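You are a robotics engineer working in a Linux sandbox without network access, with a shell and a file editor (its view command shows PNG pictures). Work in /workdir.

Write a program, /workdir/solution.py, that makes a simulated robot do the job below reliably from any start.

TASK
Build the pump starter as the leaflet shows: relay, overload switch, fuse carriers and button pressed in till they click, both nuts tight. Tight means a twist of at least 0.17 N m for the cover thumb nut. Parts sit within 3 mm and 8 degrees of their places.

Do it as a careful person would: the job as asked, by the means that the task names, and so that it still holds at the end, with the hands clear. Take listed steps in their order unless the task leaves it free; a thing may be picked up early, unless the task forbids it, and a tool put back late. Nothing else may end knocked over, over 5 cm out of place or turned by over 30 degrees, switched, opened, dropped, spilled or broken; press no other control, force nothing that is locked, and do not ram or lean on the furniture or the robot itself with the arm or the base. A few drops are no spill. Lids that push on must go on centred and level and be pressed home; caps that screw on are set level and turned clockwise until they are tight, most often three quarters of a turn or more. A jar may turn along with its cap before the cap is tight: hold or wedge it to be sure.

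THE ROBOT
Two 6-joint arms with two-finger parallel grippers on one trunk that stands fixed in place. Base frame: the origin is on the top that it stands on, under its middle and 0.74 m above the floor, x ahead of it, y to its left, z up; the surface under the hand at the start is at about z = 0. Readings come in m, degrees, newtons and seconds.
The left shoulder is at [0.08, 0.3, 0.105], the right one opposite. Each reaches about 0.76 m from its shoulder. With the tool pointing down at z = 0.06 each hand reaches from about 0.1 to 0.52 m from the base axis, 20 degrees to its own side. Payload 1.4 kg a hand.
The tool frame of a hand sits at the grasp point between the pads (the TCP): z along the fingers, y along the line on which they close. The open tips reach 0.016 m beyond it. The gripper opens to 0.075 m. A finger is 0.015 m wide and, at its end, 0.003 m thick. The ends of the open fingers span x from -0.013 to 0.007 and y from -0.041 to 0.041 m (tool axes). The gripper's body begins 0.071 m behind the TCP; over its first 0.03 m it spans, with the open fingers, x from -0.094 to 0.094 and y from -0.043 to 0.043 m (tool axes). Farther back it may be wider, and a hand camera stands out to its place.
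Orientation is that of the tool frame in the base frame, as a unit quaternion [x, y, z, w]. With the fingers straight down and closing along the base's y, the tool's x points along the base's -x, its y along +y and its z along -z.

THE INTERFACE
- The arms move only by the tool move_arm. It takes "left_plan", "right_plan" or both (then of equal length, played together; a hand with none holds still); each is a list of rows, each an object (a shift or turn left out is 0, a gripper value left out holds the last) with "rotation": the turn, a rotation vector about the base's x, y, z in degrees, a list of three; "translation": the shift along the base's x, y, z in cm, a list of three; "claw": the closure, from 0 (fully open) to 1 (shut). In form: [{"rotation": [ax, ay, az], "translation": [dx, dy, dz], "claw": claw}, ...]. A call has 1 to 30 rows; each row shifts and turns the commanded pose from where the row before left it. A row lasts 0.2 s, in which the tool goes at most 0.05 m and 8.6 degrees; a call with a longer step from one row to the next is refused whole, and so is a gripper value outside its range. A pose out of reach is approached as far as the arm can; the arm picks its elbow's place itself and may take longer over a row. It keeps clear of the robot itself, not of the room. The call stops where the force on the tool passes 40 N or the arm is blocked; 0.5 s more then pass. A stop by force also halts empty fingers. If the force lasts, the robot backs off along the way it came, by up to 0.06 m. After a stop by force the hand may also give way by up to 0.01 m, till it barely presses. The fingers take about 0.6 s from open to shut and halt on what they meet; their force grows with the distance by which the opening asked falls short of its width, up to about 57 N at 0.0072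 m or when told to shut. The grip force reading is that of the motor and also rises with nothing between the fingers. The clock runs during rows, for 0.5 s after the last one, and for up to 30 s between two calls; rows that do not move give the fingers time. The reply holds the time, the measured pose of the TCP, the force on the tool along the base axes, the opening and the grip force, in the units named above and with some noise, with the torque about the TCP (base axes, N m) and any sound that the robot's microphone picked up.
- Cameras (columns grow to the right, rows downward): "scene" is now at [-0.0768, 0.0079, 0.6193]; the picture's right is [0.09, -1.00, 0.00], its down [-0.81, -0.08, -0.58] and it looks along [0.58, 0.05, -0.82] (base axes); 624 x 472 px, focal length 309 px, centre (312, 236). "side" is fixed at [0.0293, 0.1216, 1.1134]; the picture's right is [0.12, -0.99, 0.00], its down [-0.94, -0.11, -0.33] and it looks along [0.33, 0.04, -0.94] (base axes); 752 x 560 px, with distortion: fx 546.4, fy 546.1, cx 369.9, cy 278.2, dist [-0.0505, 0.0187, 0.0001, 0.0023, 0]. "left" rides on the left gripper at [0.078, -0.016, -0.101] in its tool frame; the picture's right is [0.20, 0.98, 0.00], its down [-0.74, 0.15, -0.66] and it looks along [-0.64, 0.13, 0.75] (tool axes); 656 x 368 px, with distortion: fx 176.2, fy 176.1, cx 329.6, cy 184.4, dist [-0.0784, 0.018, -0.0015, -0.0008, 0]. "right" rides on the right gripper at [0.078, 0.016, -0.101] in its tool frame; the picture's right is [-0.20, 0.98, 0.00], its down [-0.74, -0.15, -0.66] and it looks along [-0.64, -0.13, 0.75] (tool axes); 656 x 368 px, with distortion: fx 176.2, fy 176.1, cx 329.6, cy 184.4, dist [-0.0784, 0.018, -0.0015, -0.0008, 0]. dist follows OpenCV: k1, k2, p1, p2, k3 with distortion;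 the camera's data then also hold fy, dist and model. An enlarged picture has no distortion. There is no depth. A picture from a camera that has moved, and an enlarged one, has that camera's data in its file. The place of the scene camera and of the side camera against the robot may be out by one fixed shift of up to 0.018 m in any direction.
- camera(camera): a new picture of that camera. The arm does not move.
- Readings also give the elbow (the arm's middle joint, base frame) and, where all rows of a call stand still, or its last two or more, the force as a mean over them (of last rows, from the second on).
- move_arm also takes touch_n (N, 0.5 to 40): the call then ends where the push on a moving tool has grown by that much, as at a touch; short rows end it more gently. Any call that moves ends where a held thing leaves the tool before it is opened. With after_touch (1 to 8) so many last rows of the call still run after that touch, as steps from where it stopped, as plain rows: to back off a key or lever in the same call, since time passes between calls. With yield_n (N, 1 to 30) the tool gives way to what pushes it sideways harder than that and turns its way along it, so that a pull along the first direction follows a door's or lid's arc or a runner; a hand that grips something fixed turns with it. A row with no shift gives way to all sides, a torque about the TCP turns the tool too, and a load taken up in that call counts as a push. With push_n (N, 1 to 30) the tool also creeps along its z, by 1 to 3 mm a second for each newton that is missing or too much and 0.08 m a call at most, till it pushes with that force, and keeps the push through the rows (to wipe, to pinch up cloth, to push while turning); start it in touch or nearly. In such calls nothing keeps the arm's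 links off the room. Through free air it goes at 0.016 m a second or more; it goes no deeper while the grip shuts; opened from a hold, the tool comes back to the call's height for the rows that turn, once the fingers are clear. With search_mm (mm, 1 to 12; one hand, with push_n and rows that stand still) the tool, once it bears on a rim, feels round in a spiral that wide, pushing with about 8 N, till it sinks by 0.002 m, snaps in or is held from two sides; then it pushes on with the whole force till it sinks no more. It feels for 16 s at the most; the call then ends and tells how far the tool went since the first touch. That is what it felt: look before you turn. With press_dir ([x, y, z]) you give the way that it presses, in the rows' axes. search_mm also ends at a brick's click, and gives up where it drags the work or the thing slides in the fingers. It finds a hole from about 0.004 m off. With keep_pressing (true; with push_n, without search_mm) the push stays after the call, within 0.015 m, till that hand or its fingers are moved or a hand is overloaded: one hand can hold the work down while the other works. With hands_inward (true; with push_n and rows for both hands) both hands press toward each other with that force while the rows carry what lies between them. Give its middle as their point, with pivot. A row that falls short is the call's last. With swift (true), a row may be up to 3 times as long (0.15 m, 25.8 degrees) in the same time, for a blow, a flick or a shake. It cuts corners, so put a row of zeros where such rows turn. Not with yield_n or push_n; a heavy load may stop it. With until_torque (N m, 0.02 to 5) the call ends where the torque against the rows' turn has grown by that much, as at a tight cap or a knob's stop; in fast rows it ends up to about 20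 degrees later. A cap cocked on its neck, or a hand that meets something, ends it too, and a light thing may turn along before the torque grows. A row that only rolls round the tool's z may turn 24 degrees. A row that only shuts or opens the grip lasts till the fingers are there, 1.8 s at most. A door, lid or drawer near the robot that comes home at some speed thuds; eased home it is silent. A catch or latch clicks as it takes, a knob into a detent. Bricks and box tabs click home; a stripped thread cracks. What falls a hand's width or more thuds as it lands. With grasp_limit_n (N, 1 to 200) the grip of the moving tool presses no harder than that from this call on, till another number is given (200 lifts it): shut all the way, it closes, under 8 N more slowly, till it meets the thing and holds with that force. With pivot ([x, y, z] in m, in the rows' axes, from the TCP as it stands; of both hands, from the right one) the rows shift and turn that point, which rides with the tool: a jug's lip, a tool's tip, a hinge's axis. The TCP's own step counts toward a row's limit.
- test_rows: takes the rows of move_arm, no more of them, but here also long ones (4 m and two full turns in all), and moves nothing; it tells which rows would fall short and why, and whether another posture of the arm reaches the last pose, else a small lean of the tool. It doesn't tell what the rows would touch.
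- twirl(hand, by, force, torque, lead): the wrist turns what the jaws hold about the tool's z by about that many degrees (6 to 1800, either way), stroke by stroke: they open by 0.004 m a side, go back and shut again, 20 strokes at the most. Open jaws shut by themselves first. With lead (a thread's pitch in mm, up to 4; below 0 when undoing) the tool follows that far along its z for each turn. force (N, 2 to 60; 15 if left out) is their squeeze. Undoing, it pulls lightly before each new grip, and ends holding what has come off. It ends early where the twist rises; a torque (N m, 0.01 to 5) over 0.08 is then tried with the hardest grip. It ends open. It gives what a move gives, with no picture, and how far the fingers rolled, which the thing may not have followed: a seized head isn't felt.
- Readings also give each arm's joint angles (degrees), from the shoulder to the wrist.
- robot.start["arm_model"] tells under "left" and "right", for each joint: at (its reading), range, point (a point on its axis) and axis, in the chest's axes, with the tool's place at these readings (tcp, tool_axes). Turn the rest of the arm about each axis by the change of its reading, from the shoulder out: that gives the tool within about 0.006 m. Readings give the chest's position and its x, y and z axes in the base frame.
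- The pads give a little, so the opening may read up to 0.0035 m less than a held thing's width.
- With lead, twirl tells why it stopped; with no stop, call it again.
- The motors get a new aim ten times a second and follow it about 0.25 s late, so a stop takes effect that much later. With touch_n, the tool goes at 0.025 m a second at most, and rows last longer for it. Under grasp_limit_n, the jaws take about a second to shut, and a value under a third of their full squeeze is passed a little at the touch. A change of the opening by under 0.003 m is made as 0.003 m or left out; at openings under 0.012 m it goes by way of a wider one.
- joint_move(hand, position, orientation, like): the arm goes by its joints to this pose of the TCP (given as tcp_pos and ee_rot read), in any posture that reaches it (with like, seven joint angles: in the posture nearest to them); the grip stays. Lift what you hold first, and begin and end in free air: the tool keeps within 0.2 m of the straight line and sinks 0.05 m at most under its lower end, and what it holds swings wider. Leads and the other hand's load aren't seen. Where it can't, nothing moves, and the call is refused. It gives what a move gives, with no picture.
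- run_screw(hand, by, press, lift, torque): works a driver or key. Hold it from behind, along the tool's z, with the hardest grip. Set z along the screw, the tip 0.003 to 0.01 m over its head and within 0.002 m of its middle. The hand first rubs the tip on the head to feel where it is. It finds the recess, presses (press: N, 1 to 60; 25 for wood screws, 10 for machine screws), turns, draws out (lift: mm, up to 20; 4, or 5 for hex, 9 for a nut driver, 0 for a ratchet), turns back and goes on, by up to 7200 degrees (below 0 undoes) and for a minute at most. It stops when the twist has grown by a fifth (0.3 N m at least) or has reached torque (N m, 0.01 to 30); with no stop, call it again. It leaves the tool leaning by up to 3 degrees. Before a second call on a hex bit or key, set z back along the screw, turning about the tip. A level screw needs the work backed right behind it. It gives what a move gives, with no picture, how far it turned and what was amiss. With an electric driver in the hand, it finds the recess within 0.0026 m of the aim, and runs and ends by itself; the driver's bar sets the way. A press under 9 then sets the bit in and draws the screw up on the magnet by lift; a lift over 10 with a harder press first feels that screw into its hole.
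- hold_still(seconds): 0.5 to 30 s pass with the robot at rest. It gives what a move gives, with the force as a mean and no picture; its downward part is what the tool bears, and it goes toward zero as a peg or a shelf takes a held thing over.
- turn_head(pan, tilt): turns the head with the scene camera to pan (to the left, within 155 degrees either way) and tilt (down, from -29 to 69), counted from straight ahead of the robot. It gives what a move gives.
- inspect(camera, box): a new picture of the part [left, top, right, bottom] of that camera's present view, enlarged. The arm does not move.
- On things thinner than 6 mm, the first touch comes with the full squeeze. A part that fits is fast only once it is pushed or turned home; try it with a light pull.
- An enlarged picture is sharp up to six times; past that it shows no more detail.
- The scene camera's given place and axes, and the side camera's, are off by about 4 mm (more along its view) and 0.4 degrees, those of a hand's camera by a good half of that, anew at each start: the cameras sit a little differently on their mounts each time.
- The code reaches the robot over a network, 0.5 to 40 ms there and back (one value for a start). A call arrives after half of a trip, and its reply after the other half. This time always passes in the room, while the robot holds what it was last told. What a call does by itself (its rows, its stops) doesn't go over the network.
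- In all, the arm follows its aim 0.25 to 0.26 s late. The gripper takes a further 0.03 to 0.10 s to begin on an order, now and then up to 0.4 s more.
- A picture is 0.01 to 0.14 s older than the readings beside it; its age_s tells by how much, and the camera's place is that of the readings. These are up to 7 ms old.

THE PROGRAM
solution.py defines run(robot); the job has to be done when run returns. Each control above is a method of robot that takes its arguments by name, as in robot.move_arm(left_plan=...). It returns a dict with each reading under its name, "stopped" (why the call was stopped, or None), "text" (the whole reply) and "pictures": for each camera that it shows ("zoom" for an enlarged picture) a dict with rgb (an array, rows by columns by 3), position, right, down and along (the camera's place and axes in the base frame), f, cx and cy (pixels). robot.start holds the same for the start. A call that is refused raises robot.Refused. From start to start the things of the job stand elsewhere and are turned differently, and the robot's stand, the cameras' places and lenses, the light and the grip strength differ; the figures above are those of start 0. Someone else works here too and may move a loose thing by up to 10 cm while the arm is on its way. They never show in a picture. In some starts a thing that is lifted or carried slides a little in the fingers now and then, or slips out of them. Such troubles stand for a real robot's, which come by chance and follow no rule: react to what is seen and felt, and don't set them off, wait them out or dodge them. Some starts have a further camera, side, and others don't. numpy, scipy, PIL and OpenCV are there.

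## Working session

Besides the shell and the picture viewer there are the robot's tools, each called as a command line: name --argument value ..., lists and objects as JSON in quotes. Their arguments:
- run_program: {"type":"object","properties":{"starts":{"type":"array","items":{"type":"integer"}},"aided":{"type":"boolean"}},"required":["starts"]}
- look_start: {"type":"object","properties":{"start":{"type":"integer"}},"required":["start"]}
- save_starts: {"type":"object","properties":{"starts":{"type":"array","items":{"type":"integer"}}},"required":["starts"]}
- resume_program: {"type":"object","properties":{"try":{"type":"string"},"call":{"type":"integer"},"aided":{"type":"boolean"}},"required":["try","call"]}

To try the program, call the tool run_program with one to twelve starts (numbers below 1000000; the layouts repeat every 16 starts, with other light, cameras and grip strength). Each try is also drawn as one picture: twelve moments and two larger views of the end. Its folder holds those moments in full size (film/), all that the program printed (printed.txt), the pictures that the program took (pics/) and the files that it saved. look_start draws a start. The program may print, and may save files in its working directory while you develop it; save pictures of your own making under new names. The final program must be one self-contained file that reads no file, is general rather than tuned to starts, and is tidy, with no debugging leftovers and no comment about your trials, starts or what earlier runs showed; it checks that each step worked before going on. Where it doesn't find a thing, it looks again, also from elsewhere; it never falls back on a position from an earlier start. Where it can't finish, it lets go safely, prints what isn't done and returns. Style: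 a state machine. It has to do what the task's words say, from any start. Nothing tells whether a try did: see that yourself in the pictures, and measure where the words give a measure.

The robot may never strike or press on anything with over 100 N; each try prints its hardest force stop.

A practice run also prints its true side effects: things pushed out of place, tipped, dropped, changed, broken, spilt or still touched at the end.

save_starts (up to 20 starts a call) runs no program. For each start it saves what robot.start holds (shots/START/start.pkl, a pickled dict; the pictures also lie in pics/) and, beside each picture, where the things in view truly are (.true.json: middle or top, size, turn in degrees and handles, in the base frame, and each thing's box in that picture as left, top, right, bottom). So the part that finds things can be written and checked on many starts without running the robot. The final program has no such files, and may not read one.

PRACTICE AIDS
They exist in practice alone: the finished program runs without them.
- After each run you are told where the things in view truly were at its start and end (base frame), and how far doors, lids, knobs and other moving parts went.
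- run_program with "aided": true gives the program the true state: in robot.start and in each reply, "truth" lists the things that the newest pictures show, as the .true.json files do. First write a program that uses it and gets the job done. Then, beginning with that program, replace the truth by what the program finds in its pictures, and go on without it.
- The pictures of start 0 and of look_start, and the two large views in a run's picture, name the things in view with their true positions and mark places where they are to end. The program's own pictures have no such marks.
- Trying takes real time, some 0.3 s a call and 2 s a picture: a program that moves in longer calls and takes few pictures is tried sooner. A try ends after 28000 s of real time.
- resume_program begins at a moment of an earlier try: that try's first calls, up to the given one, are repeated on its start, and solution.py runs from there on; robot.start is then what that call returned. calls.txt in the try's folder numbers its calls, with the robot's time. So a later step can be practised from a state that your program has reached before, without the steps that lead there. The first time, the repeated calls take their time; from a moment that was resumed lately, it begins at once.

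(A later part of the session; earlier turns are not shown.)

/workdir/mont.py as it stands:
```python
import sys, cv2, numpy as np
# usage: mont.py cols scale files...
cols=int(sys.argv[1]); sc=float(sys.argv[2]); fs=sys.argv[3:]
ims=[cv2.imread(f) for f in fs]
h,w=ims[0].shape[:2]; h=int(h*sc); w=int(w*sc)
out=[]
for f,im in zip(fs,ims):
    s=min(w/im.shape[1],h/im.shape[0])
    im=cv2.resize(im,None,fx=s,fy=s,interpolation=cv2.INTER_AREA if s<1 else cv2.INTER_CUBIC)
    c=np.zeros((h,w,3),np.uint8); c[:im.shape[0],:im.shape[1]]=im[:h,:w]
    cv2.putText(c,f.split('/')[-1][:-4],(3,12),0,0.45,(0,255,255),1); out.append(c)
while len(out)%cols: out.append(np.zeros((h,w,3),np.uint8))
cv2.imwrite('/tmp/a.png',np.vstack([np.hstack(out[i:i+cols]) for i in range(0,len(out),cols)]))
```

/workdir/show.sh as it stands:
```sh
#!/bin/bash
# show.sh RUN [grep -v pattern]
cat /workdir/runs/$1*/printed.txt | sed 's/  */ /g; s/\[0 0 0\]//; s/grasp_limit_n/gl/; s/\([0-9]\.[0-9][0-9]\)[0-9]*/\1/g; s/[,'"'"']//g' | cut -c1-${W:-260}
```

```bash
cd /workdir; cat src/h_bench.py
```

```text
# --------------------------------------------------------------------------------------------
# The bench: where everything is, and safe ways between
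# --------------------------------------------------------------------------------------------

TUCKED = np.array([0.0, -10, 100, 86, 90, 0])
PARKED = np.array([-135.0, 10, 80, 86, 90, 0])
LEVERS = np.array([10, 10, 8, 5.5, 4, 2.5])  # mm that the hand may move for a degree of each joint
STAND_CLOUD = STAND.cloud(10)
LIMB_CLOUDS = {link: limb.cloud(25) for link, limb in LIMBS.items()}
BACK_WALL = np.array([(x, 200, z) for x in range(-900, 900, 40) for z in range(0, 500, 40)], float)
BACKDROP = Body([block((-900, 900), (-900, 900), (200, 210), (150, 150, 150))], 100, relief=0.0)
SURE, CLEAR = 0.55, 0.72
HOVER = (55, 45, 32)


def joint_room(joints):
    """How many degrees a posture is from the nearest limit or from a straight elbow."""
    room = np.minimum(joints - LOWEST, HIGHEST - joints).min(-1)
    return np.nan_to_num(np.minimum(room, (joints[..., 2] - 24) / 2), nan=-1.0)


def arm_room(arm, joints, gap, cloud, enough):
    """The room, up to enough, that an arm has in a posture: from a cloud, and from the robot itself."""
    if not np.isfinite(joints).all():
        return -np.inf
    chain = arm.links(joints)
    pieces = arm.hand(chain[-1], gap) + [(LIMBS[2], chain[2]), (LIMBS[3], chain[3])]
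    return clearance(pieces, cloud, 1.5 * own_room(arm.side, joints, enough / 1.5))


def tucked(joints):
    return np.r_[joints[0], TUCKED[1:5], np.clip(joints[5], -60, 60)]


class Bench:
    """What is known of the things and the robot, and the means of finding out more."""

    def __init__(self, robot, kinds):
        self.head = Head(robot)
        self.arms = [Arm(robot, side) for side in SIGN]
        self.housing, self.leaflet = Thing(HOUSING), Thing(LEAFLET)
        self.parts = [Thing(kind) for kind in kinds]
        self.mat_outline = None
        self.random = np.random.default_rng(0)

    def standing(self, without=None):
        """The things whose places are known and which aren't in a hand."""
        carried = [arm.held for arm in self.arms]
        return [thing for thing in (self.housing, self.leaflet, *self.parts)
                if thing.pose is not None and thing is not without and thing not in carried]

    def loose(self):
        return [part for part in self.parts if not part.fitted and all(part is not arm.held for arm in self.arms)]

    def robot_scene(self):
        return [(STAND, np.eye(4))] + [piece for arm in self.arms for piece in arm.scene()]

    def scene(self, without=None):
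        """Everything that a picture may show, as (body, pose)."""
        carried = [(arm.held.kind.body, arm.tool @ arm.grip) for arm in self.arms if arm.held not in (None, without)]
        return self.robot_scene() + carried + [(thing.kind.body, thing.pose)
                                               for thing in self.standing(without) if thing.known]

    def obstacles(self, arm, without=None, alone=False):
        """Points on everything that this arm must not touch; alone leaves the other arm out."""
        clouds = [STAND_CLOUD] + [apply(thing.pose, thing.kind.cloud) for thing in self.standing(without)]
        if self.leaflet.known:
            clouds.append(apply(self.leaflet.pose, BACK_WALL))
        for other in self.arms:
            if other is not arm and not alone:
                chain = other.links(other.joints)
                clouds += [apply(chain[link], cloud) for link, cloud in LIMB_CLOUDS.items()]
                clouds += [apply(pose, body.points) for body, pose in other.hand(other.tool, other.gap)]
        return np.vstack(clouds)

    # Moving

    def room(self, arm, joints, cloud):
        """How far the arm and its load are, in this posture, from the cloud and the mat."""
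        chain = arm.links(joints)
        load = [(arm.held.kind.body, chain[-1] @ arm.grip)] if arm.held else []
        room = min(70.0, altitude(arm.hand(chain[-1], arm.gap) + load))
        room = clearance(load, np.vstack([cloud, apply(chain[1], LIMB_CLOUDS[1])]), room) if load else room
        return arm_room(arm, joints, arm.gap, cloud, room)

    def waypoints(self, arm, end):
        """Postures that may lead away from this one: straight up, lifted back, drawn in, at random."""
        tool = arm.links(end)[-1]
        above = [end, *arm.joints_for(np.array([shift(z=rise) @ tool for rise in (25, 55, 90)]))]
        lifted = [posture - (0, back, 0, 0, 0, 0) for posture in above for back in (0, 12, 28)]
        near = end - (0, 12, 0, 0, 0, 0) + self.random.normal(size=(30, 6)) * (10, 10, 12, 16, 14, 20)
        return [*lifted[1:], tucked(end), tucked(end) - (0, 15, 15, 0, 0, 0), tucked(end) - (0, 20, 30, 20, 0, 0), *near]

    def way(self, arm, goal, berth, widening):
        """The shortest list of postures to the goal on which the room widens up to berth, or None."""
        cloud, nodes = self.obstacles(arm), [arm.joints, goal]
        ends = [(arm.links(end)[-1][:3, 3], self.room(arm, end, cloud)) for end in nodes]
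        nodes = np.array(nodes + [via for end in nodes for via in self.waypoints(arm, end) if joint_room(via) > 2])
        lengths = np.abs(nodes[:, None] - nodes) @ LEVERS + 150
        failures = np.zeros(len(nodes))

        @functools.cache
        def room_at(a, b, share):
            joints = nodes[a] + share * (nodes[b] - nodes[a])
            here = arm.links(joints)[-1][:3, 3]
            needed = min(berth, *(min(0.8 * room, room - 1.5) + widening * norm(here - end) for end, room in ends))
            return self.room(arm, joints, cloud), needed

        def clear(a, b):
            for node in (a, b):
                if np.less(*room_at(node, node, 0.0)):
                    lengths[node] = lengths[:, node] = np.inf
            share = 0.0
            while share < 1 and np.isfinite(lengths[a, b]):
                room, needed = room_at(a, b, share)
                if room < needed:
                    lengths[a, b] = lengths[b, a] = np.inf
                    failures[[a, b]] += 1
                share += max(room - needed / 2, 6) / (lengths[a, b] - 149)
            return np.isfinite(lengths[a, b])

        for _ in range(250):
            costs = lengths + 100 * failures * (np.arange(len(nodes)) > 1)
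            onward, path = dijkstra(costs, indices=1, return_predecessors=True)[1], [0]
            if onward[0] < 0:
                break
            while path[-1] != 1:
                path.append(onward[path[-1]])
            if all(clear(*sorted(pair)) for pair in zip(path, path[1:])):
                return nodes[path[1:]]
        return None

    def travel(self, arm, goal, berth=28.0):
        """Takes the arm to a posture by a way on which it touches nothing."""
        for other in self.arms:
            if other is not arm and goal is not PARKED:
                self.park(other)
        if self.room(arm, goal, self.obstacles(arm)) < 0:
            raise Setback(f"something is where the {arm.side} arm is to go")
        for share, widening in ((1.0, 0.15), (0.75, 0.08), (0.55, 0.04)):
            postures = self.way(arm, goal, berth * share, widening)
            if postures is not None:
                return arm.sweep(postures)
        raise Setback(f"there is no free way for the {arm.side} arm")

    def hover(self, arm, tool, heights):
        """Takes the tool over a pose, to the first of these heights that is well within reach and free."""
        postures, cloud = arm.joints_for(np.array([shift(z=height) @ tool for height in heights])), self.obstacles(arm, alone=True)
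        room = [min(joint_room(joints), 6, self.room(arm, joints, cloud) + 1) if joint_room(joints) > 0 else 0 for joints in postures]
        if max(room) < 1:
            raise Setback("a pose is out of reach")
        self.travel(arm, postures[np.argmax(room)])

    def rise(self, arm):
        """Lifts the hand straight up, as far as it can, if it is close to anything."""
        for height in HOVER if self.room(arm, arm.joints, self.obstacles(arm)) < 20 else ():
            if joint_room(arm.joints_for(shift(z=height) @ arm.tool)) > 1:
                return arm.move(shift(z=height) @ arm.tool, 10)

    def park(self, arm):
        if np.abs(arm.joints - PARKED).max() > 8:
            self.travel(arm, PARKED)

    def swing_back(self, arm):
        """Parks an arm before anything is known: it is drawn in first, and turns on the spot."""
        arm.sweep([tucked(arm.joints), tucked(PARKED), PARKED])

    # The housing, and the cameras' and arms' errors

    def find_housing(self):
        view, others = self.head.picture(), self.robot_scene()
        for spot in spots(view, hue_picture(view, others), HOUSING):
            zoom = self.head.close_up(spot, 150)
            pose = recognise(zoom, HOUSING, spot, zoom.among(others), HOUSING.rests)[1]
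            if pose is not None:
                found = fit([zoom], HOUSING.body, pose, freedoms(pose, (5, 5, 15), (1, 1, 2)), others, (8, 4, 3))
                if found.score > 0.6:
                    self.housing.place(shift(*found.pose[:2, 3]) @ rz(heading(found.pose[:3, 0])))
                    self.head.correct(found.pose, self.housing.pose)
                    return True
        return False

    def find_surroundings(self):
        """Finds the leaflet and how far the mat goes."""
        view, others = self.head.picture(), self.scene(self.leaflet)
        hue_of = hue_picture(view, others)
        score, pose = find_leaflet(view, hue_of, self.housing.pose)
        if score > 0.6:
            self.leaflet.place(fit([view], LEAFLET.body, pose, on_mat(pose, 10), others, (5, 3)).pose)
        mat, points = from_above(view, hue_of == MAT_HUE, 0.0, 0.0)
        self.mat_outline = ConvexHull(points[cv2.erode(mat, np.ones((7, 7))) > 0][:, :2]).equations

    @property
    def landmark(self):
        """The thing by which the hands find their places: the housing, or the cover that hides it."""
        return next((part for part in self.parts if part.kind is COVER and part.fitted), self.housing)

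    def landmark_in(self, view, wide=False):
        """Fits the landmark in a view; wide if the camera may be several degrees off."""
        landmark = self.landmark
        body = HOUSING.body if landmark is self.housing else COVER.outline
        pose, middle = landmark.pose, apply(landmark.pose, (0, 0, 20))
        built = [thing for thing in self.standing(landmark) if thing.fitted or thing is self.housing]
        attached = [(thing.kind.body, inv(pose) @ thing.pose) for thing in built]
        others = view.among([piece for piece in self.scene(landmark) if all(piece[1] is not thing.pose for thing in built)])
        scale = view.focal[0] / view.depth(middle)
        if wide:
            guesses = []
            for roll in range(-9, 10, 3):
                sight = middle - view.pose[:3, 3]
                rolled = shift(*middle) @ turn(sight / norm(sight) * roll) @ shift(*-middle) @ pose
                pixels, score = slide(view, body, rolled, int(view.focal[0] * 0.16), others)
                guesses.append((score, swing(view, middle, pixels) @ rolled))
            pose = max(guesses, key=lambda guess: guess[0])[1]
        doubt = 2.0 if wide else 0.35
        twists = freedoms(view.pose, turns=[doubt / 2] * 3) + freedoms(pose @ shift(z=20), [4 * doubt] * 3, [doubt] * 3)
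        reaches = [int(scale * size) + 3 for size in ((9, 5, 2, 0) if wide else (4, 1.5, 0))]
        return fit([view], body, pose, twists, others, reaches, attached)

    def sight_landmark(self, arm, wide=False, learn=False):
        """Corrects an arm's pose by a close-up of the landmark; gives the view, if it is there."""
        landmark = self.landmark
        bounds = ((-100, 100), (-66, 66), (0, 45)) if landmark is self.housing else zip(COVER.body.low, COVER.body.high)
        view = arm.close_up(apply(landmark.pose, list(itertools.product(*bounds))), 45 if wide else 5)
        found = self.landmark_in(view, wide)
        if found.score < 0.6 and not wide:
            wider = self.landmark_in(view, True)
            found = wider if wider.score > found.score + 0.08 and wider.count > 400 else found
        if found.score < 0.55 or found.count < 150:
            return None
        arm.correct(found.pose, landmark.pose, learn and found.count > 600 and landmark is self.housing)
        view.pose = arm.pose
        return view

    def find_mount(self, arm):
        """Measures where the hand's camera sits, from its picture of the fingers."""
        fingers = Body([Solid(apply(pose, solid.points), solid.colour)
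                        for body, pose in fingers_at(np.eye(4), arm.gap) for solid in body.solids])
        view = arm.close_up(apply(arm.tool, [(0, y, z) for y in (-45, 45) for z in (-25, TIP)]), 8)
        behind, scale = [(BACKDROP, arm.tool)], view.focal[0] / view.depth(arm.tool[:3, 3])
        start = shift(*view.pose[:3, :2] @ slide(view, fingers, arm.tool, int(10 * scale), behind)[0] / scale) @ arm.tool
        twists = freedoms(arm.pose, (3, 3, 3), (0.2, 0.2, 0.2))
        found = fit([view], fingers, start, twists, behind, (int(3 * scale), 8, 4, 3))
        if found.score > SURE:
            arm.mount = inv(found.pose) @ arm.pose
        return found.score > SURE

    def viewpoints(self, arm, count):
        """Postures, as unlike as can be, from which the hand's camera sees the housing."""
        middle = apply(self.housing.pose, (0, 0, 20))
        facing = -SIGN[arm.side] * heading(middle - shoulder(arm.side))
        joints = self.random.uniform((facing - 45, -30, 50, -50, 45, -100), (facing + 45, 55, 140, 45, 135, 100), (6000, 6))
        joints[:, 3] += 180 - joints[:, 1] - joints[:, 2]
        cameras = arm.links(joints)[-1] @ arm.mount
        x, y, depth = (inv(cameras) @ (*middle, 1)).T[:3]
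        good = ((joint_room(joints) > 10) & (np.abs(x) < 0.6 * depth) & (y > -0.5 * depth) & (y < -0.05 * depth)
                & (depth > 170) & (depth < 340) & (cameras[:, 2, 3] > 0.65 * norm([x, y, depth], axis=0)))
        cloud = self.obstacles(arm, alone=True)
        joints = np.array([q for q in joints[good][:150] if self.room(arm, q, cloud) > 50]).reshape(-1, 6)
        scaled = joints * (2, 2, 1.5, 1, 1.3, 0.6)
        apart = 1 / (1 + norm(joints[:, 3:] - (70, 90, 0), axis=1))
        for k in range(min(count, len(joints))):
            chosen = apart.argmax()
            yield joints[chosen]
            apart = np.minimum(apart if k else np.inf, norm(scaled - scaled[chosen], axis=1))

    def calibrate(self, arm):
        """Learns the arm's errors by looking at the housing from several postures."""
        mounted = self.find_mount(arm)
        for joints in self.viewpoints(arm, 12):
            self.travel(arm, joints, berth=45)
            mounted = mounted or self.find_mount(arm)
            if mounted:
                self.sight_landmark(arm, wide=True, learn=True)
                arm.forget_local()
            if len(arm.model.sightings) >= 6:
                break
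        return arm.model.ready

    # The loose parts

    def identify(self, part, view, spot):
        """Tells whether the part is at a spot. To lie otherwise than before, it must fit clearly better so."""
        kind, others = part.kind, view.among(self.scene(part))
        usual = kind.laid_out if part.pose is None else settled(kind, shift(*-part.pose[:3, 3]) @ part.pose)
        merit, pose = recognise(view, kind, spot, others, [usual])
        belief = 0.6 * (abs(usual[2, 2]) > 0.9)
        if part.tumbled:
            other = recognise(view, kind, spot, others, [rest for rest in kind.rests if norm(rest[2] - usual[2]) > 0.5])
            if other[0] > max(merit, SURE) + 0.08:
                merit, pose = other
            belief = 0.0
        if merit > SURE:
            part.belief = belief
            part.place(oriented(part, view, pose, others))
        return part.known

    def search(self, camera):
        """Checks the loose parts against a new picture and looks in it for those that are missing."""
        view, zooms = camera.picture(), {}
        for part in self.loose():
            if part.known and agreement(view, part.kind, part.pose, self.scene(part)) < 0.3:
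                part.lose()
        missing = [part for part in self.loose() if not part.known]
        for part in sorted(missing, key=lambda part: (part.tumbled, part.kind.hue == NO_HUE)):
            for spot in filter(self.is_on_mat, spots(view, hue_picture(view, self.scene()), part.kind)):
                key = (*(spot[:2] // 12), part.kind is COVER)
                if key not in zooms:
                    zooms[key] = camera.close_up(spot, 1.3 * part.kind.radius + 20)
                if self.identify(part, zooms[key], spot):
                    break

    def is_on_mat(self, point, margin=-25.0):
        return (self.mat_outline @ (*point[:2], 1)).max() < -margin

    def is_taken(self, pose, part):
        """Whether another thing stands where this part would in this pose."""
        clouds = [apply(thing.pose, thing.kind.cloud) for thing in self.standing(part)]
        return clearance([(part.kind.body, pose)], np.vstack(clouds)) < 8

    def sight_part(self, arm, part):
        """Measures a loose part and its neighbours from close by, and the hand's height by it."""
        kind, pose = part.kind, part.pose
        view = arm.close_up(pose[:3, 3], kind.radius + 30)
        others = view.among(self.scene(part))
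        scale = view.focal[0] / view.depth(pose[:3, 3])
        pose = swing(view, pose[:3, 3], slide(view, kind.body, pose, int(9 * scale), others)[0]) @ pose
        pose = shift(*pose[:3, 3]) @ shift(*-part.pose[:3, 3]) @ part.pose
        merit, pose = refit(view, part, pose, freedoms(shift(*pose[:3, 3]), (4, 4, 1.5), (0.4, 0.4, 6)), others)
        if merit < SURE:
            return False
        resting = settled(kind, pose)
        arm.set_local(shift(z=resting[2, 3] - pose[2, 3]) @ arm.local)
        part.place(resting)
        view.pose = arm.pose
        for other in self.loose():
            if other is not part and other.known and norm(other.pose[:2, 3] - resting[:2, 3]) < other.kind.radius + 70:
                merit, pose = refit(view, other, other.pose, on_mat(other.pose, 4), view.among(self.scene(other)))
                if merit > SURE:
                    other.place(settled(other.kind, pose))
        return True

    def load_in(self, view, arm, grip, doubt, pivot):
        """The merit and the grip of the held part in a view; it may have slid by doubt and turned by pivot."""
        kind = arm.held.kind
        pose = arm.tool @ squared(kind, grip)
        pads = frame(*arm.tool[:3, :3].T, apply(pose, Z * kind.handle[1]))
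        twists = freedoms(pads, (doubt, 0.4, doubt), (0.4, pivot, 0.4))
        twists += freedoms(pose, turns=(0, 0, doubt)) if kind is COVER else []
        merit, pose = refit(view, arm.held, pose, twists, view.among(self.scene(arm.held)), doubt)
        return merit, inv(arm.tool) @ pose

    def sight_load(self, arm):
        """Measures how the part sits in the fingers; tells whether it can be made out there.

        A fit that has it turned must be clearly the better one. Where it hasn't moved in the
        picture, the clearest measurement so far stays.
        """
        kind = arm.held.kind
        view = arm.close_up(apply(arm.tool @ arm.grip, kind.body.points), 9)
        merit, grip = self.load_in(view, arm, arm.grip, 3, 1.0 if kind.round else 4.0)
        bar = merit + 0.03
        for pitch in (0, 10, -10, 22, -22):
            if merit < CLEAR or pitch == 0 and kind.round:
                pose = arm.tool @ ry(pitch) @ arm.grip
                reach = int(12 * view.focal[0] / view.depth(pose[:3, 3]))
                pixels = slide(view, kind.outline, pose, reach, view.among(self.scene(arm.held)))[0]
                other = self.load_in(view, arm, inv(arm.tool) @ swing(view, pose[:3, 3], pixels) @ pose, 4, 8)
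                if other[0] > max(bar + abs(pitch) / 500, merit):
                    merit, grip = other
        before, after = (view.project(apply(arm.tool @ pose, kind.body.points)) for pose in (arm.grip, grip))
        moved = norm(after - before, axis=1).max() * view.depth(arm.tool[:3, 3]) / view.focal[0]
        if merit > SURE and (moved > 0.6 or merit > arm.grip_merit):
            arm.grip, arm.grip_merit = grip, merit
        return merit > SURE

    def sight_stud(self, arm, seat, wide):
        """A nut's seat, set right by where its stud is seen; wide if that may be some mm off."""
        view, middle, start = arm.close_up(apply(seat, STUD.points), 8), seat[:3, 3], seat.copy()
        others = [piece for piece in view.among(self.scene()) if piece[0] is not HOUSING.body]
        if wide:
            pixels = slide(view, STUD, seat, int(4 * view.focal[0] / view.depth(middle)), others)[0]
            start[:3, 3] = view.on_level([view.project(middle) + pixels], middle[2])[0]
        found = fit([view], STUD, start, freedoms(seat, (0.7, 0.7, 0)), others, (6, 3))
        return found.pose if found.score > (0.4 if wide else SURE) else seat

    def sight_fitted(self, camera, part, doubt):
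        """The merit and the pose of a part that is meant to be upright where it was left."""
        view = camera.close_up(apply(part.pose, part.kind.body.points), 12)
        twists = freedoms(part.pose, doubt, (2.5, 2.5, 0) if part.kind is NUT else (1.5, 1.5, 1))
        return refit(view, part, part.pose, twists, view.among(self.scene(part)))
```

```bash
cd /workdir; cat src/c_models.py; cat ctx.sh ev.sh sum.sh
```

```text
# --------------------------------------------------------------------------------------------
# The things of the job
# --------------------------------------------------------------------------------------------

MAT_HUE, GREEN_HUE, NO_HUE, BLUE_HUE, YELLOW_HUE, ORANGE_HUE, RED_HUE = range(7)
GREY, FLOOR_GREY, DARK, BLACK = (175, 178, 180), (125, 126, 128), (62, 62, 68), (42, 42, 46)
STEEL, GOLD, BRASS, WHITE = (135, 140, 160), (235, 195, 90), (215, 175, 75), (220, 220, 222)
BLUE, YELLOW, GREEN = (45, 90, 200), (215, 175, 40), (60, 180, 90)
ORANGE, RED, HOLE = (235, 125, 45), (205, 50, 55), (8, 8, 8)

# The housing's frame: origin on the mat under its middle, x to the right, y to the back.
FLOOR, WALL_TOP, NOTCH_FLOOR, STUD_TOP = 12.3, 41.0, 20.5, 96.7
STUDS, NOTCHES, FRONT_WALL = (-67.0, 67.0), (-48.0, -14.0), -51.5
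BEVEL, FILM = 0.95, 0.01
CORE = np.array([9.7, 0, -8.2])  # a lower corner of the piece of a grommet that fills the notch


def housing_solids():
    solids = [block((-105, 105), (-70.1, 70.1), (0, 8.1), STEEL),
              block((-77, 77), (-52, 52), (8, FLOOR), FLOOR_GREY, traced=False),
              block((-78, 78), (50, 53.05), (6, WALL_TOP), GREY),
              block((-78, 78), (-53.05, -50), (6, NOTCH_FLOOR), GREY)]
    for span in ((-78, -58.1), (-37.9, -24.1), (-3.9, 78)):
        solids.append(block(span, (-53.05, -50), (NOTCH_FLOOR - 2, WALL_TOP), GREY))
    for side, stud in zip((-1, 1), STUDS):
        solids += [block((side * 75.05, side * 78), (-53.05, 53.05), (6, WALL_TOP), GREY),
                   lathe([(3.8, 12), (3.8, 76.5), (3.3, 77)], BRASS, (stud, 0), 16),
                   lathe([(2.9, 75), (2.9, STUD_TOP - 2.6), (1.5, STUD_TOP)], WHITE, (stud, 0), 16),
                   block((side * 78, side * 95), (-11, 11), (8, 14))]
        solids += [lathe([(6, 8), (6, 12)], None, (side * 96, y), 8) for y in (-61.5, 61.5)]

    def wall(thickness, top):
        return [(0, FLOOR), (0, top - 1.3), (0.7, top), (thickness, top), (thickness, FLOOR)]

    for x, y, half_x, half_y in ((2, 26, 11, 14), (44, 27, 9, 16), (18, -23, 7, 18), (48, -23, 7, 18)):
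        solids += rim(oblong(x, y, half_x + 0.7, half_y + 0.7), wall(2.45, 21.7), FLOOR_GREY)
        solids += [block((x - half_x / 2, x + half_x / 2), (v - 2, v + 2), (FLOOR - FILM, FLOOR + 0.7), GOLD)
                   for v in (y - half_y / 2, y + half_y / 2)]
    solids += rim(oblong(-31, -17, 27.5, 8.5), wall(3, 20.9), GREY)
    solids += rim(circle(-44, 25, 15.3), wall(3.2, 26.9), GREY)
    return solids


def case(half, colour):
    return block(*((-size, size) for size in half), colour, BEVEL)


def label(half_x, half_y, top):
    return block((-half_x, half_x), (-half_y, half_y), (top - FILM, top + 0.2), WHITE)


def terminal_solids():
    return [case((27, 8, 11), ORANGE)] + [lathe([(2.7, 11 - FILM), (2.7, 11.4)], STEEL, (x, 0), 12)
                                          for x in (-20, -10, 0, 10, 20)]


def capacitor_solids():
    return [lathe([(14, -27.3), (15.15, -26.15), (15.15, 26.15), (14, 27.3)], WHITE, sides=36),
            lathe([(15.15 + FILM, 8.6), (15.15 + FILM, 18.5)], BLUE, sides=36), lathe([(9, 27), (9, 34)], sides=8)]


def grommet_solids():
    cheeks = [block((-13, 13), (side * 2.05, side * 6.1), (-11.45, 11.45), BLACK, BEVEL) for side in (-1, 1)]
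    return cheeks + [block((-CORE[0], CORE[0]), (-3.5, 3.5), (CORE[2], 11.4), BLACK, 0.6)]


def cover_solids():
    return [block((-78, 78), (-53, 53), (-20.2, 20), GREY, 0.4), lathe([(25.9, 0), (25.9, 20 + FILM)], YELLOW, sides=36),
            lathe([(17.9, 20), (17.9, 34.8), (16.9, 35.8)], GREY, sides=36),
            lathe([(5.8, 35.8 - FILM), (5.8, 43.3), (5.4, 43.7)], DARK, sides=16),
            block((-35.1, 35.1), (-53 - FILM, 53 + FILM), (-12.7, 11.3), BLUE),
            *(lathe([(4, 0), (4, 20 + FILM)], HOLE, (stud, 0), 16) for stud in STUDS)]


def nut_solids():
    return [lathe([(12, -3.2), (12, 7.9), (11.4, 8.5)], BLACK, sides=36), lathe([(7.6, -8.5), (7.6, 0)], BLACK),
            lathe([(11.4, 0), (11.4, 8.5 + FILM)], (72, 72, 80), sides=36),
            lathe([(3.4, 0), (3.4, 8.5 + 2 * FILM)], HOLE, sides=16)]


def leaflet_solids():
    def sheet(low, high, colour):
        return Solid(apply(shift(z=3) @ rx(-30), list(itertools.product((-210, 210), (0, 6), (low, high)))), colour)

    return [sheet(0, 110, (200, 198, 185)), sheet(110, 302, None)]


class Kind:
    """A sort of thing. Its frame is upright, in the middle of its main piece of these half sizes.

    patch: the height and size of the patch of its hue by which it is spotted. marked: a label, a
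    knob or screws tell its top. lying: it is laid out on its side. handle: the half sizes and the
    height of the piece to grip, of which the fingers take bite.
    """

    def __init__(self, name, solids, half, hue, round_=False, marked=False, lying=False, spacing=1.0,
                 patch=None, handle=None, bite=15.0, squeeze=45.0):
        self.name, self.body, self.half = name, Body(solids, spacing), np.array(half, float)
        self.outline = Body(solids, 0.7 * spacing, relief=0.0)
        self.mark = marked and Body([Solid(solids[0].points, solids[0].colour, traced=False), *solids[1:]], relief=0.0)
        self.hue, self.round, self.marked, self.bite, self.squeeze = hue, round_, marked, bite, squeeze
        self.radius = norm(self.body.points, axis=1).max()
        self.cloud = self.body.cloud(2.5 * spacing + 0.5)
        self.patch = patch or (min(half) * 1.3, np.median(half))
        self.handle = handle or (half, 0.0)
        self.rests = [shift(z=half[2])]
        if self.radius < 50:
            self.rests += [shift(z=half[0]) @ ry(90), shift(z=half[2]) @ rx(180)]
            self.rests += [] if round_ else [shift(z=half[1]) @ rx(90)]
        self.laid_out = self.rests[lying]


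HOUSING = Kind("housing", housing_solids(), (78, 53, 0), NO_HUE, spacing=2.0, patch=(25, 60))
LEAFLET = Kind("leaflet", leaflet_solids(), (210, 0, 0), NO_HUE, spacing=6.0)
TERMINAL = Kind("terminal block", terminal_solids(), (27, 8, 11), ORANGE_HUE, marked=True, bite=10.5)
RELAY = Kind("relay", [case((11, 14, 19), BLUE), label(7, 10, 19)], (11, 14, 19), BLUE_HUE,
             marked=True, lying=True)
OVERLOAD = Kind("overload switch", [case((9, 16, 17), YELLOW),
                                    lathe([(4.4, 17 - FILM), (4.4, 21.7), (4, 22.1)], BLACK, sides=16)],
                (9, 16, 17), YELLOW_HUE, marked=True, lying=True)
FUSE = Kind("fuse carrier", [case((7, 18, 15), GREEN), label(3.1, 11.1, 15)], (7, 18, 15), GREEN_HUE,
            marked=True, lying=True, bite=14)
CAPACITOR = Kind("capacitor", capacitor_solids(), (15, 15, 27.3), NO_HUE, round_=True, patch=(40, 15), bite=19)
GROMMET = Kind("grommet", grommet_solids(), (13, 6, 11.5), NO_HUE, bite=12, squeeze=25)
COVER = Kind("cover", cover_solids(), (78, 53, 20), YELLOW_HUE, spacing=2.0, patch=(40, 24),
             handle=((17.9, 17.9, 7.9), 27.9), bite=12.3)
NUT = Kind("thumb nut", nut_solids(), (12, 12, 8.5), NO_HUE, round_=True, bite=11.5)
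BUTTON = Kind("button", [lathe([(13, -8), (14, -7), (14, 6.3), (12, 8)], RED)], (14, 14, 8), RED_HUE,
              round_=True, bite=11)
NUT_IN_SHADOW = Body(nut_solids()[:2], 0.7, relief=0.0)
STUD = Body([lathe([(2.95, -8.4), (2.95, 6.8)], (115, 115, 115)), lathe([(2.95, 6.8), (2.45, 7.3)], BLACK),
             lathe([(2.45, 7.3), (1.5, 8.4)], (115, 115, 115))], 0.4, relief=0.0)  # about its nut's seat


class Step:
    """One step of the leaflet: a kind of part and its seat in the housing's frame.

    entry: how far it goes down from where it first meets its seat. lift: how high above the seat
    it is clear of what is round it. finish: the state that takes it from there.
    """

    def __init__(self, kind, place, entry, lift, finish):
        self.kind, self.entry, self.lift, self.finish = kind, entry, lift, finish
        self.seat = shift(*place) @ shift(z=kind.half[2])


COVER_TOP = 80.3
STEPS = [Step(TERMINAL, (-31, -17, FLOOR), 8.6, 36, "seat"),
         Step(RELAY, (2, 26, FLOOR), 9.4, 36, "click"),
         Step(OVERLOAD, (44, 27, FLOOR), 9.4, 36, "click"),
         Step(FUSE, (18, -23, FLOOR), 9.4, 36, "click"),
         Step(FUSE, (48, -23, FLOOR), 9.4, 36, "click"),
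         Step(CAPACITOR, (-44, 25, FLOOR), 14.6, 36, "seat"),
         *(Step(GROMMET, (notch, FRONT_WALL, WALL_TOP - 23), 19.7, 36, "seat") for notch in NOTCHES),
         Step(COVER, (0, 0, COVER_TOP - 40), 18.5, 66, "seat"),
         *(Step(NUT, (stud, 0, COVER_TOP - 0.5), 16.7, 28, "thread") for stud in STUDS),
         Step(BUTTON, (0, 0, COVER_TOP + 15.8), 8.2, 25, "click")]


class Thing:
    """One thing on the bench. Its pose is where it was last seen; known says that this still holds.

    belief is how much speaks for its mark being at the top of that pose. tumbled says that it
    may have fallen onto another side since.
    """

    def __init__(self, kind):
        self.kind, self.pose, self.known, self.fitted, self.belief = kind, None, False, False, 0.0
        self.tumbled = False

    def place(self, pose):
        self.pose, self.known, self.tumbled = pose, True, False

    def lose(self, tumbled=False):
        self.known, self.fitted, self.tumbled = False, False, self.tumbled or tumbled
#!/bin/bash
# ctx.sh RUN 'text' before after [nth]
n=$(grep -n -- "$2" /workdir/runs/$1/printed.txt | sed -n "${5:-1}p" | cut -d: -f1)
W=${W:-170} /workdir/show.sh $1 | sed -n "$((n-$3)),$((n+$4))p" | sed 's/ T \[[^]]*\]//; s/stopped in//'
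#!/bin/bash
# ev.sh RUN : compact list of insertion events
W=400 ./show.sh $1 | awk '/^ #/{last=$0; if ($0 ~ /heard/) print "      " $0; next} /RETRY|SEAT|CLICK|RELEASE|THREAD/{match(last,/F \[[^]]*\]/); print $0, substr(last,RSTART,RLENGTH)} /Setback|Not done|in place|END|slipped|put back|again|Error/{print}' | cut -c1-${W:-150}
#!/bin/bash
for d in /workdir/runs/$1_*; do echo "== $(basename $d): $(grep -c 'in place' $d/printed.txt) placed; $(grep END $d/printed.txt)"; grep -v '^ ' $d/printed.txt | grep -E 'Setback|Not done|slipped|put back|again|Error|Traceback' | cut -c1-150 | uniq -c; done
```

```bash
cd /workdir; for d in runs/033_* runs/032_* runs/031_*; do echo "== $(basename $d)"; awk '/thumb nut/ && /AIM|RETRY|THREAD/{print} /TIGHTEN/{if(!t)print; t=1; next} /THREAD/{t=0}' $d/printed.txt | sed 's/thumb nut//; s/^\[\([0-9]*\)\] [0-9]*s/\1/' | grep -v AIM | cut -c1-90 | head -14; done 2>/dev/null | head -150
```

```text
== 033_start16
474 THREAD  [ 1.13 -0.14 12.47 -0.36 -0.85  0.16]
477 TIGHTEN  [0. 0. 6.]
921 THREAD  [-3.24  2.1   5.76  0.63  0.46  0.34]
923 TIGHTEN  [0. 0. 6.]
== 033_start18
556 THREAD  [ 2.16  0.25  9.75 -0.03 -0.72  0.1 ]
558 TIGHTEN  [0. 0. 6.]
670 RETRY  [ 0.9   0.25 12.81 -0.17 -1.42  0.01]
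676 THREAD  [ 0.58  0.52 12.68 -0.24 -1.16  0.13]
679 TIGHTEN  [0. 0. 6.]
== 033_start19
491 THREAD  [ 1.39  0.94  9.44 -0.23 -0.08  0.22]
493 TIGHTEN  [-0. -0.  6.]
604 THREAD  [ 0.84  0.21 12.39  0.12 -0.44  0.19]
606 RETRY  [ 0.95  0.21 11.85  0.62 -1.7   0.19]
611 THREAD  [ 0.43  0.53 12.67  0.04  0.04 -0.03]
613 RETRY  [ 0.59  0.68 11.81  0.26 -0.55 -0.02]
619 THREAD  [ 1.57 -0.03 12.25 -0.03 -0.08  0.07]
621 RETRY  [ 1.47  0.38 12.01  0.59 -1.37  0.1 ]
629 THREAD  [-2.52 -0.08 11.79  0.42 -1.11  0.07]
631 RETRY  [-2.11  0.16 11.15  0.93 -2.37  0.12]
638 THREAD  [ 0.34  2.24 11.82  0.8  -1.48 -0.02]
640 RETRY  [ 0.93  2.21 11.14  1.12 -2.38 -0.03]
648 THREAD  [ 0.4  -0.91 12.2   0.46 -1.26  0.  ]
650 RETRY  [ 0.93 -0.96 11.42  0.76 -2.15 -0.04]
== 033_start20
486 THREAD  [ 1.12 -0.87 12.43  0.17 -0.28 -0.19]
488 RETRY  [ 1.24 -0.69 11.09  0.23 -1.78 -0.13]
493 THREAD  [-0.14  0.29 11.8   0.01 -0.03  0.02]
495 RETRY  [-0.04  0.34 10.94  0.12 -1.27  0.05]
500 THREAD  [ 0.65 -0.22 12.09 -0.06  0.27 -0.05]
502 RETRY  [ 1.05 -0.17 11.16  0.07 -1.22 -0.04]
509 THREAD  [-1.36 -0.08 11.88 -0.01 -0.3   0.02]
511 RETRY  [-1.37  0.13 11.13  0.17 -1.51  0.05]
516 THREAD  [-0.81  1.24 12.1   0.04  0.07 -0.15]
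518 RETRY  [-0.67  1.11 11.16  0.14 -0.92 -0.16]
524 THREAD  [-0.11 -1.24 11.79  0.   -0.09 -0.09]
526 RETRY  [ 0.54 -0.99 11.05  0.1  -1.47  0.05]
532 THREAD  [ 0.32  0.43 11.99  0.   -0.1  -0.12]
534 RETRY  [ 0.6   0.43 11.33  0.12 -1.37 -0.1 ]
== 033_start21
457 THREAD  [-0.83 -0.18 12.29  1.34 -0.05 -0.27]
459 RETRY  [-1.16 -0.06 11.5   2.3   0.07 -0.34]
467 RETRY  [-0.15 -1.03 12.86  1.35 -0.51 -0.2 ]
473 THREAD  [ 1.77  2.17  9.77  0.32 -0.2   0.13]
475 TIGHTEN  [0. 0. 6.]
596 THREAD  [-0.33 -0.46 12.09 -0.28  0.21 -0.1 ]
598 TIGHTEN  [ 0. -0.  6.]
== 033_start22
451 THREAD  [ 0.28 -0.2  12.52  0.1   0.01 -0.06]
453 RETRY  [ 0.87 -0.17 11.79  0.16 -1.31 -0.05]
458 THREAD  [ 0.4  -0.39 12.39 -0.07 -0.01 -0.15]
460 RETRY  [ 0.62 -0.22 11.88  0.03 -1.64  0.13]
466 THREAD  [ 1.96 -0.66 11.53 -0.01 -0.38  0.03]
468 TIGHTEN  [ 0. -0.  6.]
593 THREAD  [ 0.23 -0.48 12.53 -0.36  0.32 -0.04]
595 RETRY  [-0.23 -0.83 12.18 -1.41  1.08 -0.03]
601 THREAD  [-0.13 -0.59 12.55 -0.31  0.07 -0.12]
603 RETRY  [-0.09 -0.64 12.1  -1.03  0.62  0.11]
609 THREAD  [-2.18  0.43 11.42  0.06  0.23 -0.03]
611 TIGHTEN  [0. 0. 6.]
== 033_start23
493 THREAD  [ 1.45  1.59 11.91  0.3  -0.62  0.27]
496 TIGHTEN  [0. 0. 6.]
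620 THREAD  [ 0.95 -0.02 12.52 -0.21 -0.25 -0.03]
622 RETRY  [ 1.01 -0.39 11.42 -0.94 -1.15 -0.09]
627 THREAD  [ 1.22 -1.09 12.48 -0.31 -0.32  0.02]
629 RETRY  [ 1.49 -0.65 11.52 -0.84 -0.99  0.06]
635 THREAD  [ 0.11 -2.39 11.4  -0.24 -0.16  0.31]
637 TIGHTEN  [0. 0. 6.]
== 033_start24
542 THREAD  [-0.21 -0.88 12.69 -0.13 -0.35 -0.24]
545 TIGHTEN  [-0.  0.  6.]
664 THREAD  [ 4.33  0.68  5.18  0.21 -1.21  0.13]
666 TIGHTEN  [0. 0. 6.]
== 033_start25
508 THREAD  [ 0.99  0.81 12.53  0.79 -0.55 -0.19]
510 TIGHTEN  [0. 0. 6.]
671 THREAD  [ 1.19 -0.73  5.86 -0.09 -0.13 -0.16]
673 TIGHTEN  [-0.  0.  6.]
== 033_start26
562 THREAD  [-0.52 -0.56 12.61  0.43 -0.87 -0.11]
564 RETRY  [-0.94  0.59 12.41  0.8  -1.82  0.08]
571 THREAD  [ 1.06  0.05 12.63  0.5  -1.27 -0.06]
573 RETRY  [ 0.86  0.41 12.15  1.03 -2.6   0.01]
582 THREAD  [ 1.07 -0.25 12.45  0.53 -1.05 -0.08]
584 RETRY  [ 1.52  0.21 11.9   0.92 -2.1  -0.03]
592 THREAD  [-2.14 -0.05 12.48  0.47 -1.01  0.09]
594 RETRY  [-1.71 -0.53 12.23  1.08 -2.48 -0.  ]
602 THREAD  [ 0.1   1.25 12.47  0.44 -0.96  0.  ]
604 RETRY  [-0.03  1.61 11.98  1.02 -2.33  0.05]
611 THREAD  [ 1.78 -1.31 12.67  0.68 -1.43 -0.06]
613 RETRY  [ 1.72 -0.95 12.12  1.12 -2.52  0.01]
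620 THREAD  [ 0.4   0.85 12.52  0.62 -1.43  0.02]
622 RETRY  [ 1.17  0.04 11.92  1.1  -2.48 -0.07]
== 033_start27
456 THREAD  [ 0.57  0.72 12.45  0.03 -0.04  0.17]
458 RETRY  [ 0.84  0.93 11.47  0.28 -1.26  0.18]
465 THREAD  [-0.4   0.18 12.22  0.31 -1.59 -0.08]
467 RETRY  [ 0.04  0.36 11.6   0.45 -2.43  0.05]
473 THREAD  [ 2.16  0.46 11.45  0.29 -0.68  0.12]
475 TIGHTEN  [0. 0. 6.]
581 THREAD  [ 1.    1.2  10.34  0.54 -0.3  -0.02]
583 TIGHTEN  [-0.  0.  6.]
== 033_start28
419 THREAD  [-0.24 -0.34 11.84  1.   -0.55 -0.15]
422 TIGHTEN  [0. 0. 6.]
544 THREAD  [-0.05  0.51 12.32  0.53 -1.5   0.14]
546 RETRY  [ 1.12  0.16 11.5   0.71 -2.36  0.09]
555 THREAD  [ 2.08  0.45 12.5   0.11 -1.4  -0.09]
558 TIGHTEN  [0. 0. 6.]
== 032_start3
== 031_start16
== 031_start17
482 THREAD  [ 0.74  1.2  10.42  0.23 -0.14  0.01]
484 TIGHTEN  [0.83 0.52 6.  ]
615 THREAD  [-0.07  1.27 12.29  0.37  0.12 -0.02]
617 TIGHTEN  [1.23 2.31 6.  ]
== 031_start19
== 031_start20
586 THREAD  [-0.16  0.67 11.61 -0.02  0.02  0.09]
588 TIGHTEN  [-0.23  0.48  6.  ]
734 THREAD  [ 0.8  -0.33 11.16 -0.06 -0.12  0.11]
736 TIGHTEN  [-0.2  -0.23  6.  ]
== 031_start21
== 031_start22
712 THREAD  [-0.17  0.33 12.63  0.22  0.06  0.1 ]
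714 TIGHTEN  [-0.41 -1.26  6.  ]
== 031_start25
== 031_start27
```

```bash
cd /workdir; for s in 19 20 26 16; do echo == $s; grep -E 'thumb nut' runs/033_start$s/printed.txt | grep -E 'RETRY|THREAD|PRESENT|RECOVER' | sed 's/thumb nut//; s/^\[\([0-9]*\)\] [0-9]*s/\1/' | cut -c1-80 | grep -v RETRY | tail -14; done; ./ctx.sh 033_start20 'PRESENT thumb' 0 42 | cut -c1-150
```

```text
== 19
480 PRESENT  right cost 8 final True tilt 9
491 THREAD  [ 1.39  0.94  9.44 -0.23 -0.08  0.22]
592 PRESENT  right cost 8 final True tilt 9
604 THREAD  [ 0.84  0.21 12.39  0.12 -0.44  0.19]
611 THREAD  [ 0.43  0.53 12.67  0.04  0.04 -0.03]
619 THREAD  [ 1.57 -0.03 12.25 -0.03 -0.08  0.07]
629 THREAD  [-2.52 -0.08 11.79  0.42 -1.11  0.07]
638 THREAD  [ 0.34  2.24 11.82  0.8  -1.48 -0.02]
648 THREAD  [ 0.4  -0.91 12.2   0.46 -1.26  0.  ]
656 THREAD  [-0.36  0.56 12.68  0.18  0.1   0.08]
664 THREAD  [ 4.35  0.24 10.24  0.01 -0.29  0.27]
== 20
473 PRESENT  right cost 8 final True tilt 9
486 THREAD  [ 1.12 -0.87 12.43  0.17 -0.28 -0.19]
493 THREAD  [-0.14  0.29 11.8   0.01 -0.03  0.02]
500 THREAD  [ 0.65 -0.22 12.09 -0.06  0.27 -0.05]
509 THREAD  [-1.36 -0.08 11.88 -0.01 -0.3   0.02]
516 THREAD  [-0.81  1.24 12.1   0.04  0.07 -0.15]
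524 THREAD  [-0.11 -1.24 11.79  0.   -0.09 -0.09]
532 THREAD  [ 0.32  0.43 11.99  0.   -0.1  -0.12]
540 THREAD  [ 3.75  0.19 11.79 -0.01  0.23  0.05]
644 PRESENT  right cost 8 final True tilt 3
656 THREAD  [ 0.62 -1.19 11.82 -0.37 -0.24  0.  ]
== 26
701 PRESENT  right cost 10 final True tilt 12
713 THREAD  [-0.32 -0.82 12.45  1.   -0.65 -0.17]
722 THREAD  [ 0.09 -0.03 12.47  0.8  -0.76 -0.02]
733 THREAD  [ 0.16  1.51 12.38  1.33 -0.96  0.13]
929 RECOVER  
1039 RECOVER  
1148 RECOVER  
1362 RECOVER  
1540 RECOVER  
1664 RECOVER  
1775 RECOVER  
1885 RECOVER  
2182 RECOVER  
2234 RECOVER  
== 16
459 PRESENT  left cost 9 final True tilt 9
474 THREAD  [ 1.13 -0.14 12.47 -0.36 -0.85  0.16]
909 PRESENT  right cost 8 final True tilt 33
921 THREAD  [-3.24  2.1   5.76  0.63  0.46  0.34]
[473] 1521s PRESENT thumb nut right cost 8 final True tilt 9
 #474 r n21 [151.7 457.2 100.9] -> t828 [309.6 12.5 159.2] F [-1.5 -2.3 -1.7] g22.3/41 
 fit 0475_2_lid 0.85 [ 1.73 1.84 1.8 0.15 0.03 -0.2 ] 609
 fit 0476_3_thumb 0.70 [-1.06 -0.27 1.12 -0.53 2.13 0.05] 
 fit 0476_4_thumb 0.70 [-0.89 -0.26 1.41 -0.52 2.04 0.04] 
 fit 0476_5_thumb 0.70 [ 0.07 -0.25 0.75 -0.41 -7.06 -0.04] 
 fit 0476_6_thumb 0.70 [-2.49 -0.3 1.12 -0.68 11.66 0.13] 
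 fit 0476_7_thumb 0.32 [ 4.24 -0.25 2.42 0.04 -22.24 -0.1 ] 
 fit 0476_8_thumb 0.06 [-1.39 0.18 5.35 -0.3 24.76 -0.06] 
 #477 r n2 [ -4.1 -11.6 -18.9] -> t831 [304.5 1.5 137. ] F [2.8 4.4 3.0] g22.3/41 
 fit 0478_9_stud 0.14 [ 3.27 3.01 0. 0. 0. -0. ] 18
 #479 r n1 [ 7.6 9.1 -2.1] -> t831 [311.6 8.9 137.2] F [-9.2 -7.1 -6.0] g22.3/41 
 #480 r n1 [-0.6 1.8 -1.2] -> t832 [312.3 10.3 136.1] F [-1.3 -2.1 -0.9] g22.3/41 
 #481 r n1 [-0.4 0.5 -5.9] -> t833 [312.8 11.1 129.6] F [2.0 0.9 3.1] g22.3/41 
[481] 1543s AIM thumb nut [ 0.82 0.19 22.16 -0.04 0.16 -0.02]
 fit 0482_0_stud 0.07 [ 0.22 0.32 0. 0. 0. -0. ] 139
 fit 0483_1_thumb 0.71 [-0.99 -0.27 1.05 -0.52 2.09 0.06] 
 fit 0483_2_thumb 0.71 [-1.37 -0.27 0.78 -0.52 2.31 0.06] 
 fit 0483_3_thumb 0.71 [ 0.16 -0.26 0.69 -0.41 -7.1 -0.03] 
 fit 0483_4_thumb 0.71 [-2.42 -0.3 1.04 -0.66 11.61 0.15] 
 fit 0483_5_thumb 0.54 [ 1.6 -0.23 -0.36 -0.23 -18.02 -0.15] 
 fit 0483_6_thumb 0.04 [ 0.01 0.39 3.17 -0.1 6.12 0.01] 
[483] 1546s INSERT thumb nut 
 #484 r n2 [-0.9 -0.2 -2.5] -> t835 [311.8 10.2 124.4] F [4.1 4.4 2.3] g22.3/41 
 #485 r n1 [0.1 0.1 1.5] -> t836 [311.1 10.7 126.3] F [0.9 -1.6 -3.7] g22.3/40 
 #486 r n8 [ 1.9 -0.7 -8.6] -> t838 [313.9 10.4 120.3] F [6.3 8.2 5.4] g22.3/41 
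[486] 1552s THREAD thumb nut [ 1.12 -0.87 12.43 0.17 -0.28 -0.19]
 #487 r n4 [-1.8 1.6 -6.4] -> t839 [312.8 11.3 119.3] F [3.9 4.1 5.1] g22.3/40 
 #488 r n4 [ 0.5 -0.3 -6. ] -> t840 [312.4 11.4 119.1] F [5.5 5.9 8.2] g22.3/40 
[488] 1555s RETRY thumb nut [ 1.24 -0.69 11.09 0.23 -1.78 -0.13]
 #489 r n6 [ 1.2 -1.8 20.6] -> t842 [313.5 9.8 128.3] F [-8.1 -8.2 -4.3] g22.3/41 
[489] 1557s AIM thumb nut [ 0.67 -1. 20.61 0.18 -0.37 -0.22]
 fit 0490_7_stud 0.21 [ 0.33 -0.17 0. 0. 0. -0. ] 76
 fit 0491_8_thumb 0.70 [-0.99 -0.27 1.05 -0.5 2.09 0.06] 
 fit 0491_9_thumb 0.70 [-1.37 -0.27 0.77 -0.5 2.32 0.07] 
 fit 0491_0_thumb 0.70 [ 0.17 -0.25 0.69 -0.39 -7.1 -0.02] 
 fit 0491_1_thumb 0.70 [-2.42 -0.3 1.04 -0.64 11.62 0.14] 
 fit 0491_2_thumb 0.50 [ 1.6 -0.22 -0.37 -0.2 -17.94 -0.13] 
 fit 0491_3_thumb 0.06 [-0.92 0.15 3.85 -0.19 22.46 -0.05] 
[491] 1560s INSERT thumb nut 
 #492 r n4 [-4. 1.6 -2.5] -> t845 [311. 11.3 127.4] F [1.1 0.7 1.1] g22.3/41 
 #493 r n9 [ 2.7 -0.9 -10. ] -> t847 [312.1 10.5 119.4] F [0.4 0.1 1.2] g22.3/41 
[493] 1565s THREAD thumb nut [-0.14 0.29 11.8 0.01 -0.03 0.02]
```

```bash
cd /workdir; ls runs/033_start20/fits | grep -E '^04(7|8|9).*jpg'; python mont.py 3 0.7 runs/033_start20/fits/0475_2_lid.jpg runs/033_start20/fits/0478_9_stud.jpg runs/033_start20/fits/0482_0_stud.jpg runs/033_start20/fits/0483_1_thumb.jpg runs/033_start20/fits/0490_7_stud.jpg runs/033_start20/fits/053*stud.jpg; cat dev/t12.py
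```

```text
0473_0_thumb.jpg
0473_1_thumb.jpg
0475_2_lid.jpg
0476_3_thumb.jpg
0476_4_thumb.jpg
0476_5_thumb.jpg
0476_6_thumb.jpg
0476_7_thumb.jpg
0476_8_thumb.jpg
0478_9_stud.jpg
0482_0_stud.jpg
0483_1_thumb.jpg
0483_2_thumb.jpg
0483_3_thumb.jpg
0483_4_thumb.jpg
0483_5_thumb.jpg
0483_6_thumb.jpg
0490_7_stud.jpg
0491_0_thumb.jpg
0491_1_thumb.jpg
0491_2_thumb.jpg
0491_3_thumb.jpg
0491_8_thumb.jpg
0491_9_thumb.jpg
0497_4_stud.jpg
0498_0_thumb.jpg
0498_5_thumb.jpg
0498_6_thumb.jpg
0498_7_thumb.jpg
0498_8_thumb.jpg
0498_9_thumb.jpg
from harness import *
ims=[]
for f in sys.argv[1:]:
    d=undump(glob.glob('/workdir/runs/%s*.pkl'%f)[0]); v=fat(d['view']); H=[p for k,p in d['things'] if k is HOUSING][0]
    im=draw(v,[(d['kind'].outline,d['pose'])],d['others'])
    for s in STUDS:
        for z in (80.3,STUD_TOP):
            u=v.project(apply(H,[(s,0,z)]))[0]; cv2.drawMarker(im,tuple(int(x) for x in u),(255,0,255),cv2.MARKER_CROSS,14,1)
    u=v.project(apply(d['pose'],[(0,0,-8.5)]))[0]; cv2.drawMarker(im,tuple(int(x) for x in u),(255,255,0),cv2.MARKER_CROSS,14,1)
    print(six(inv(H)@d['pose']), six(inv(H)@v.pose)[:3]); ims.append(im)
sheet(ims,2,sc=.8)
```

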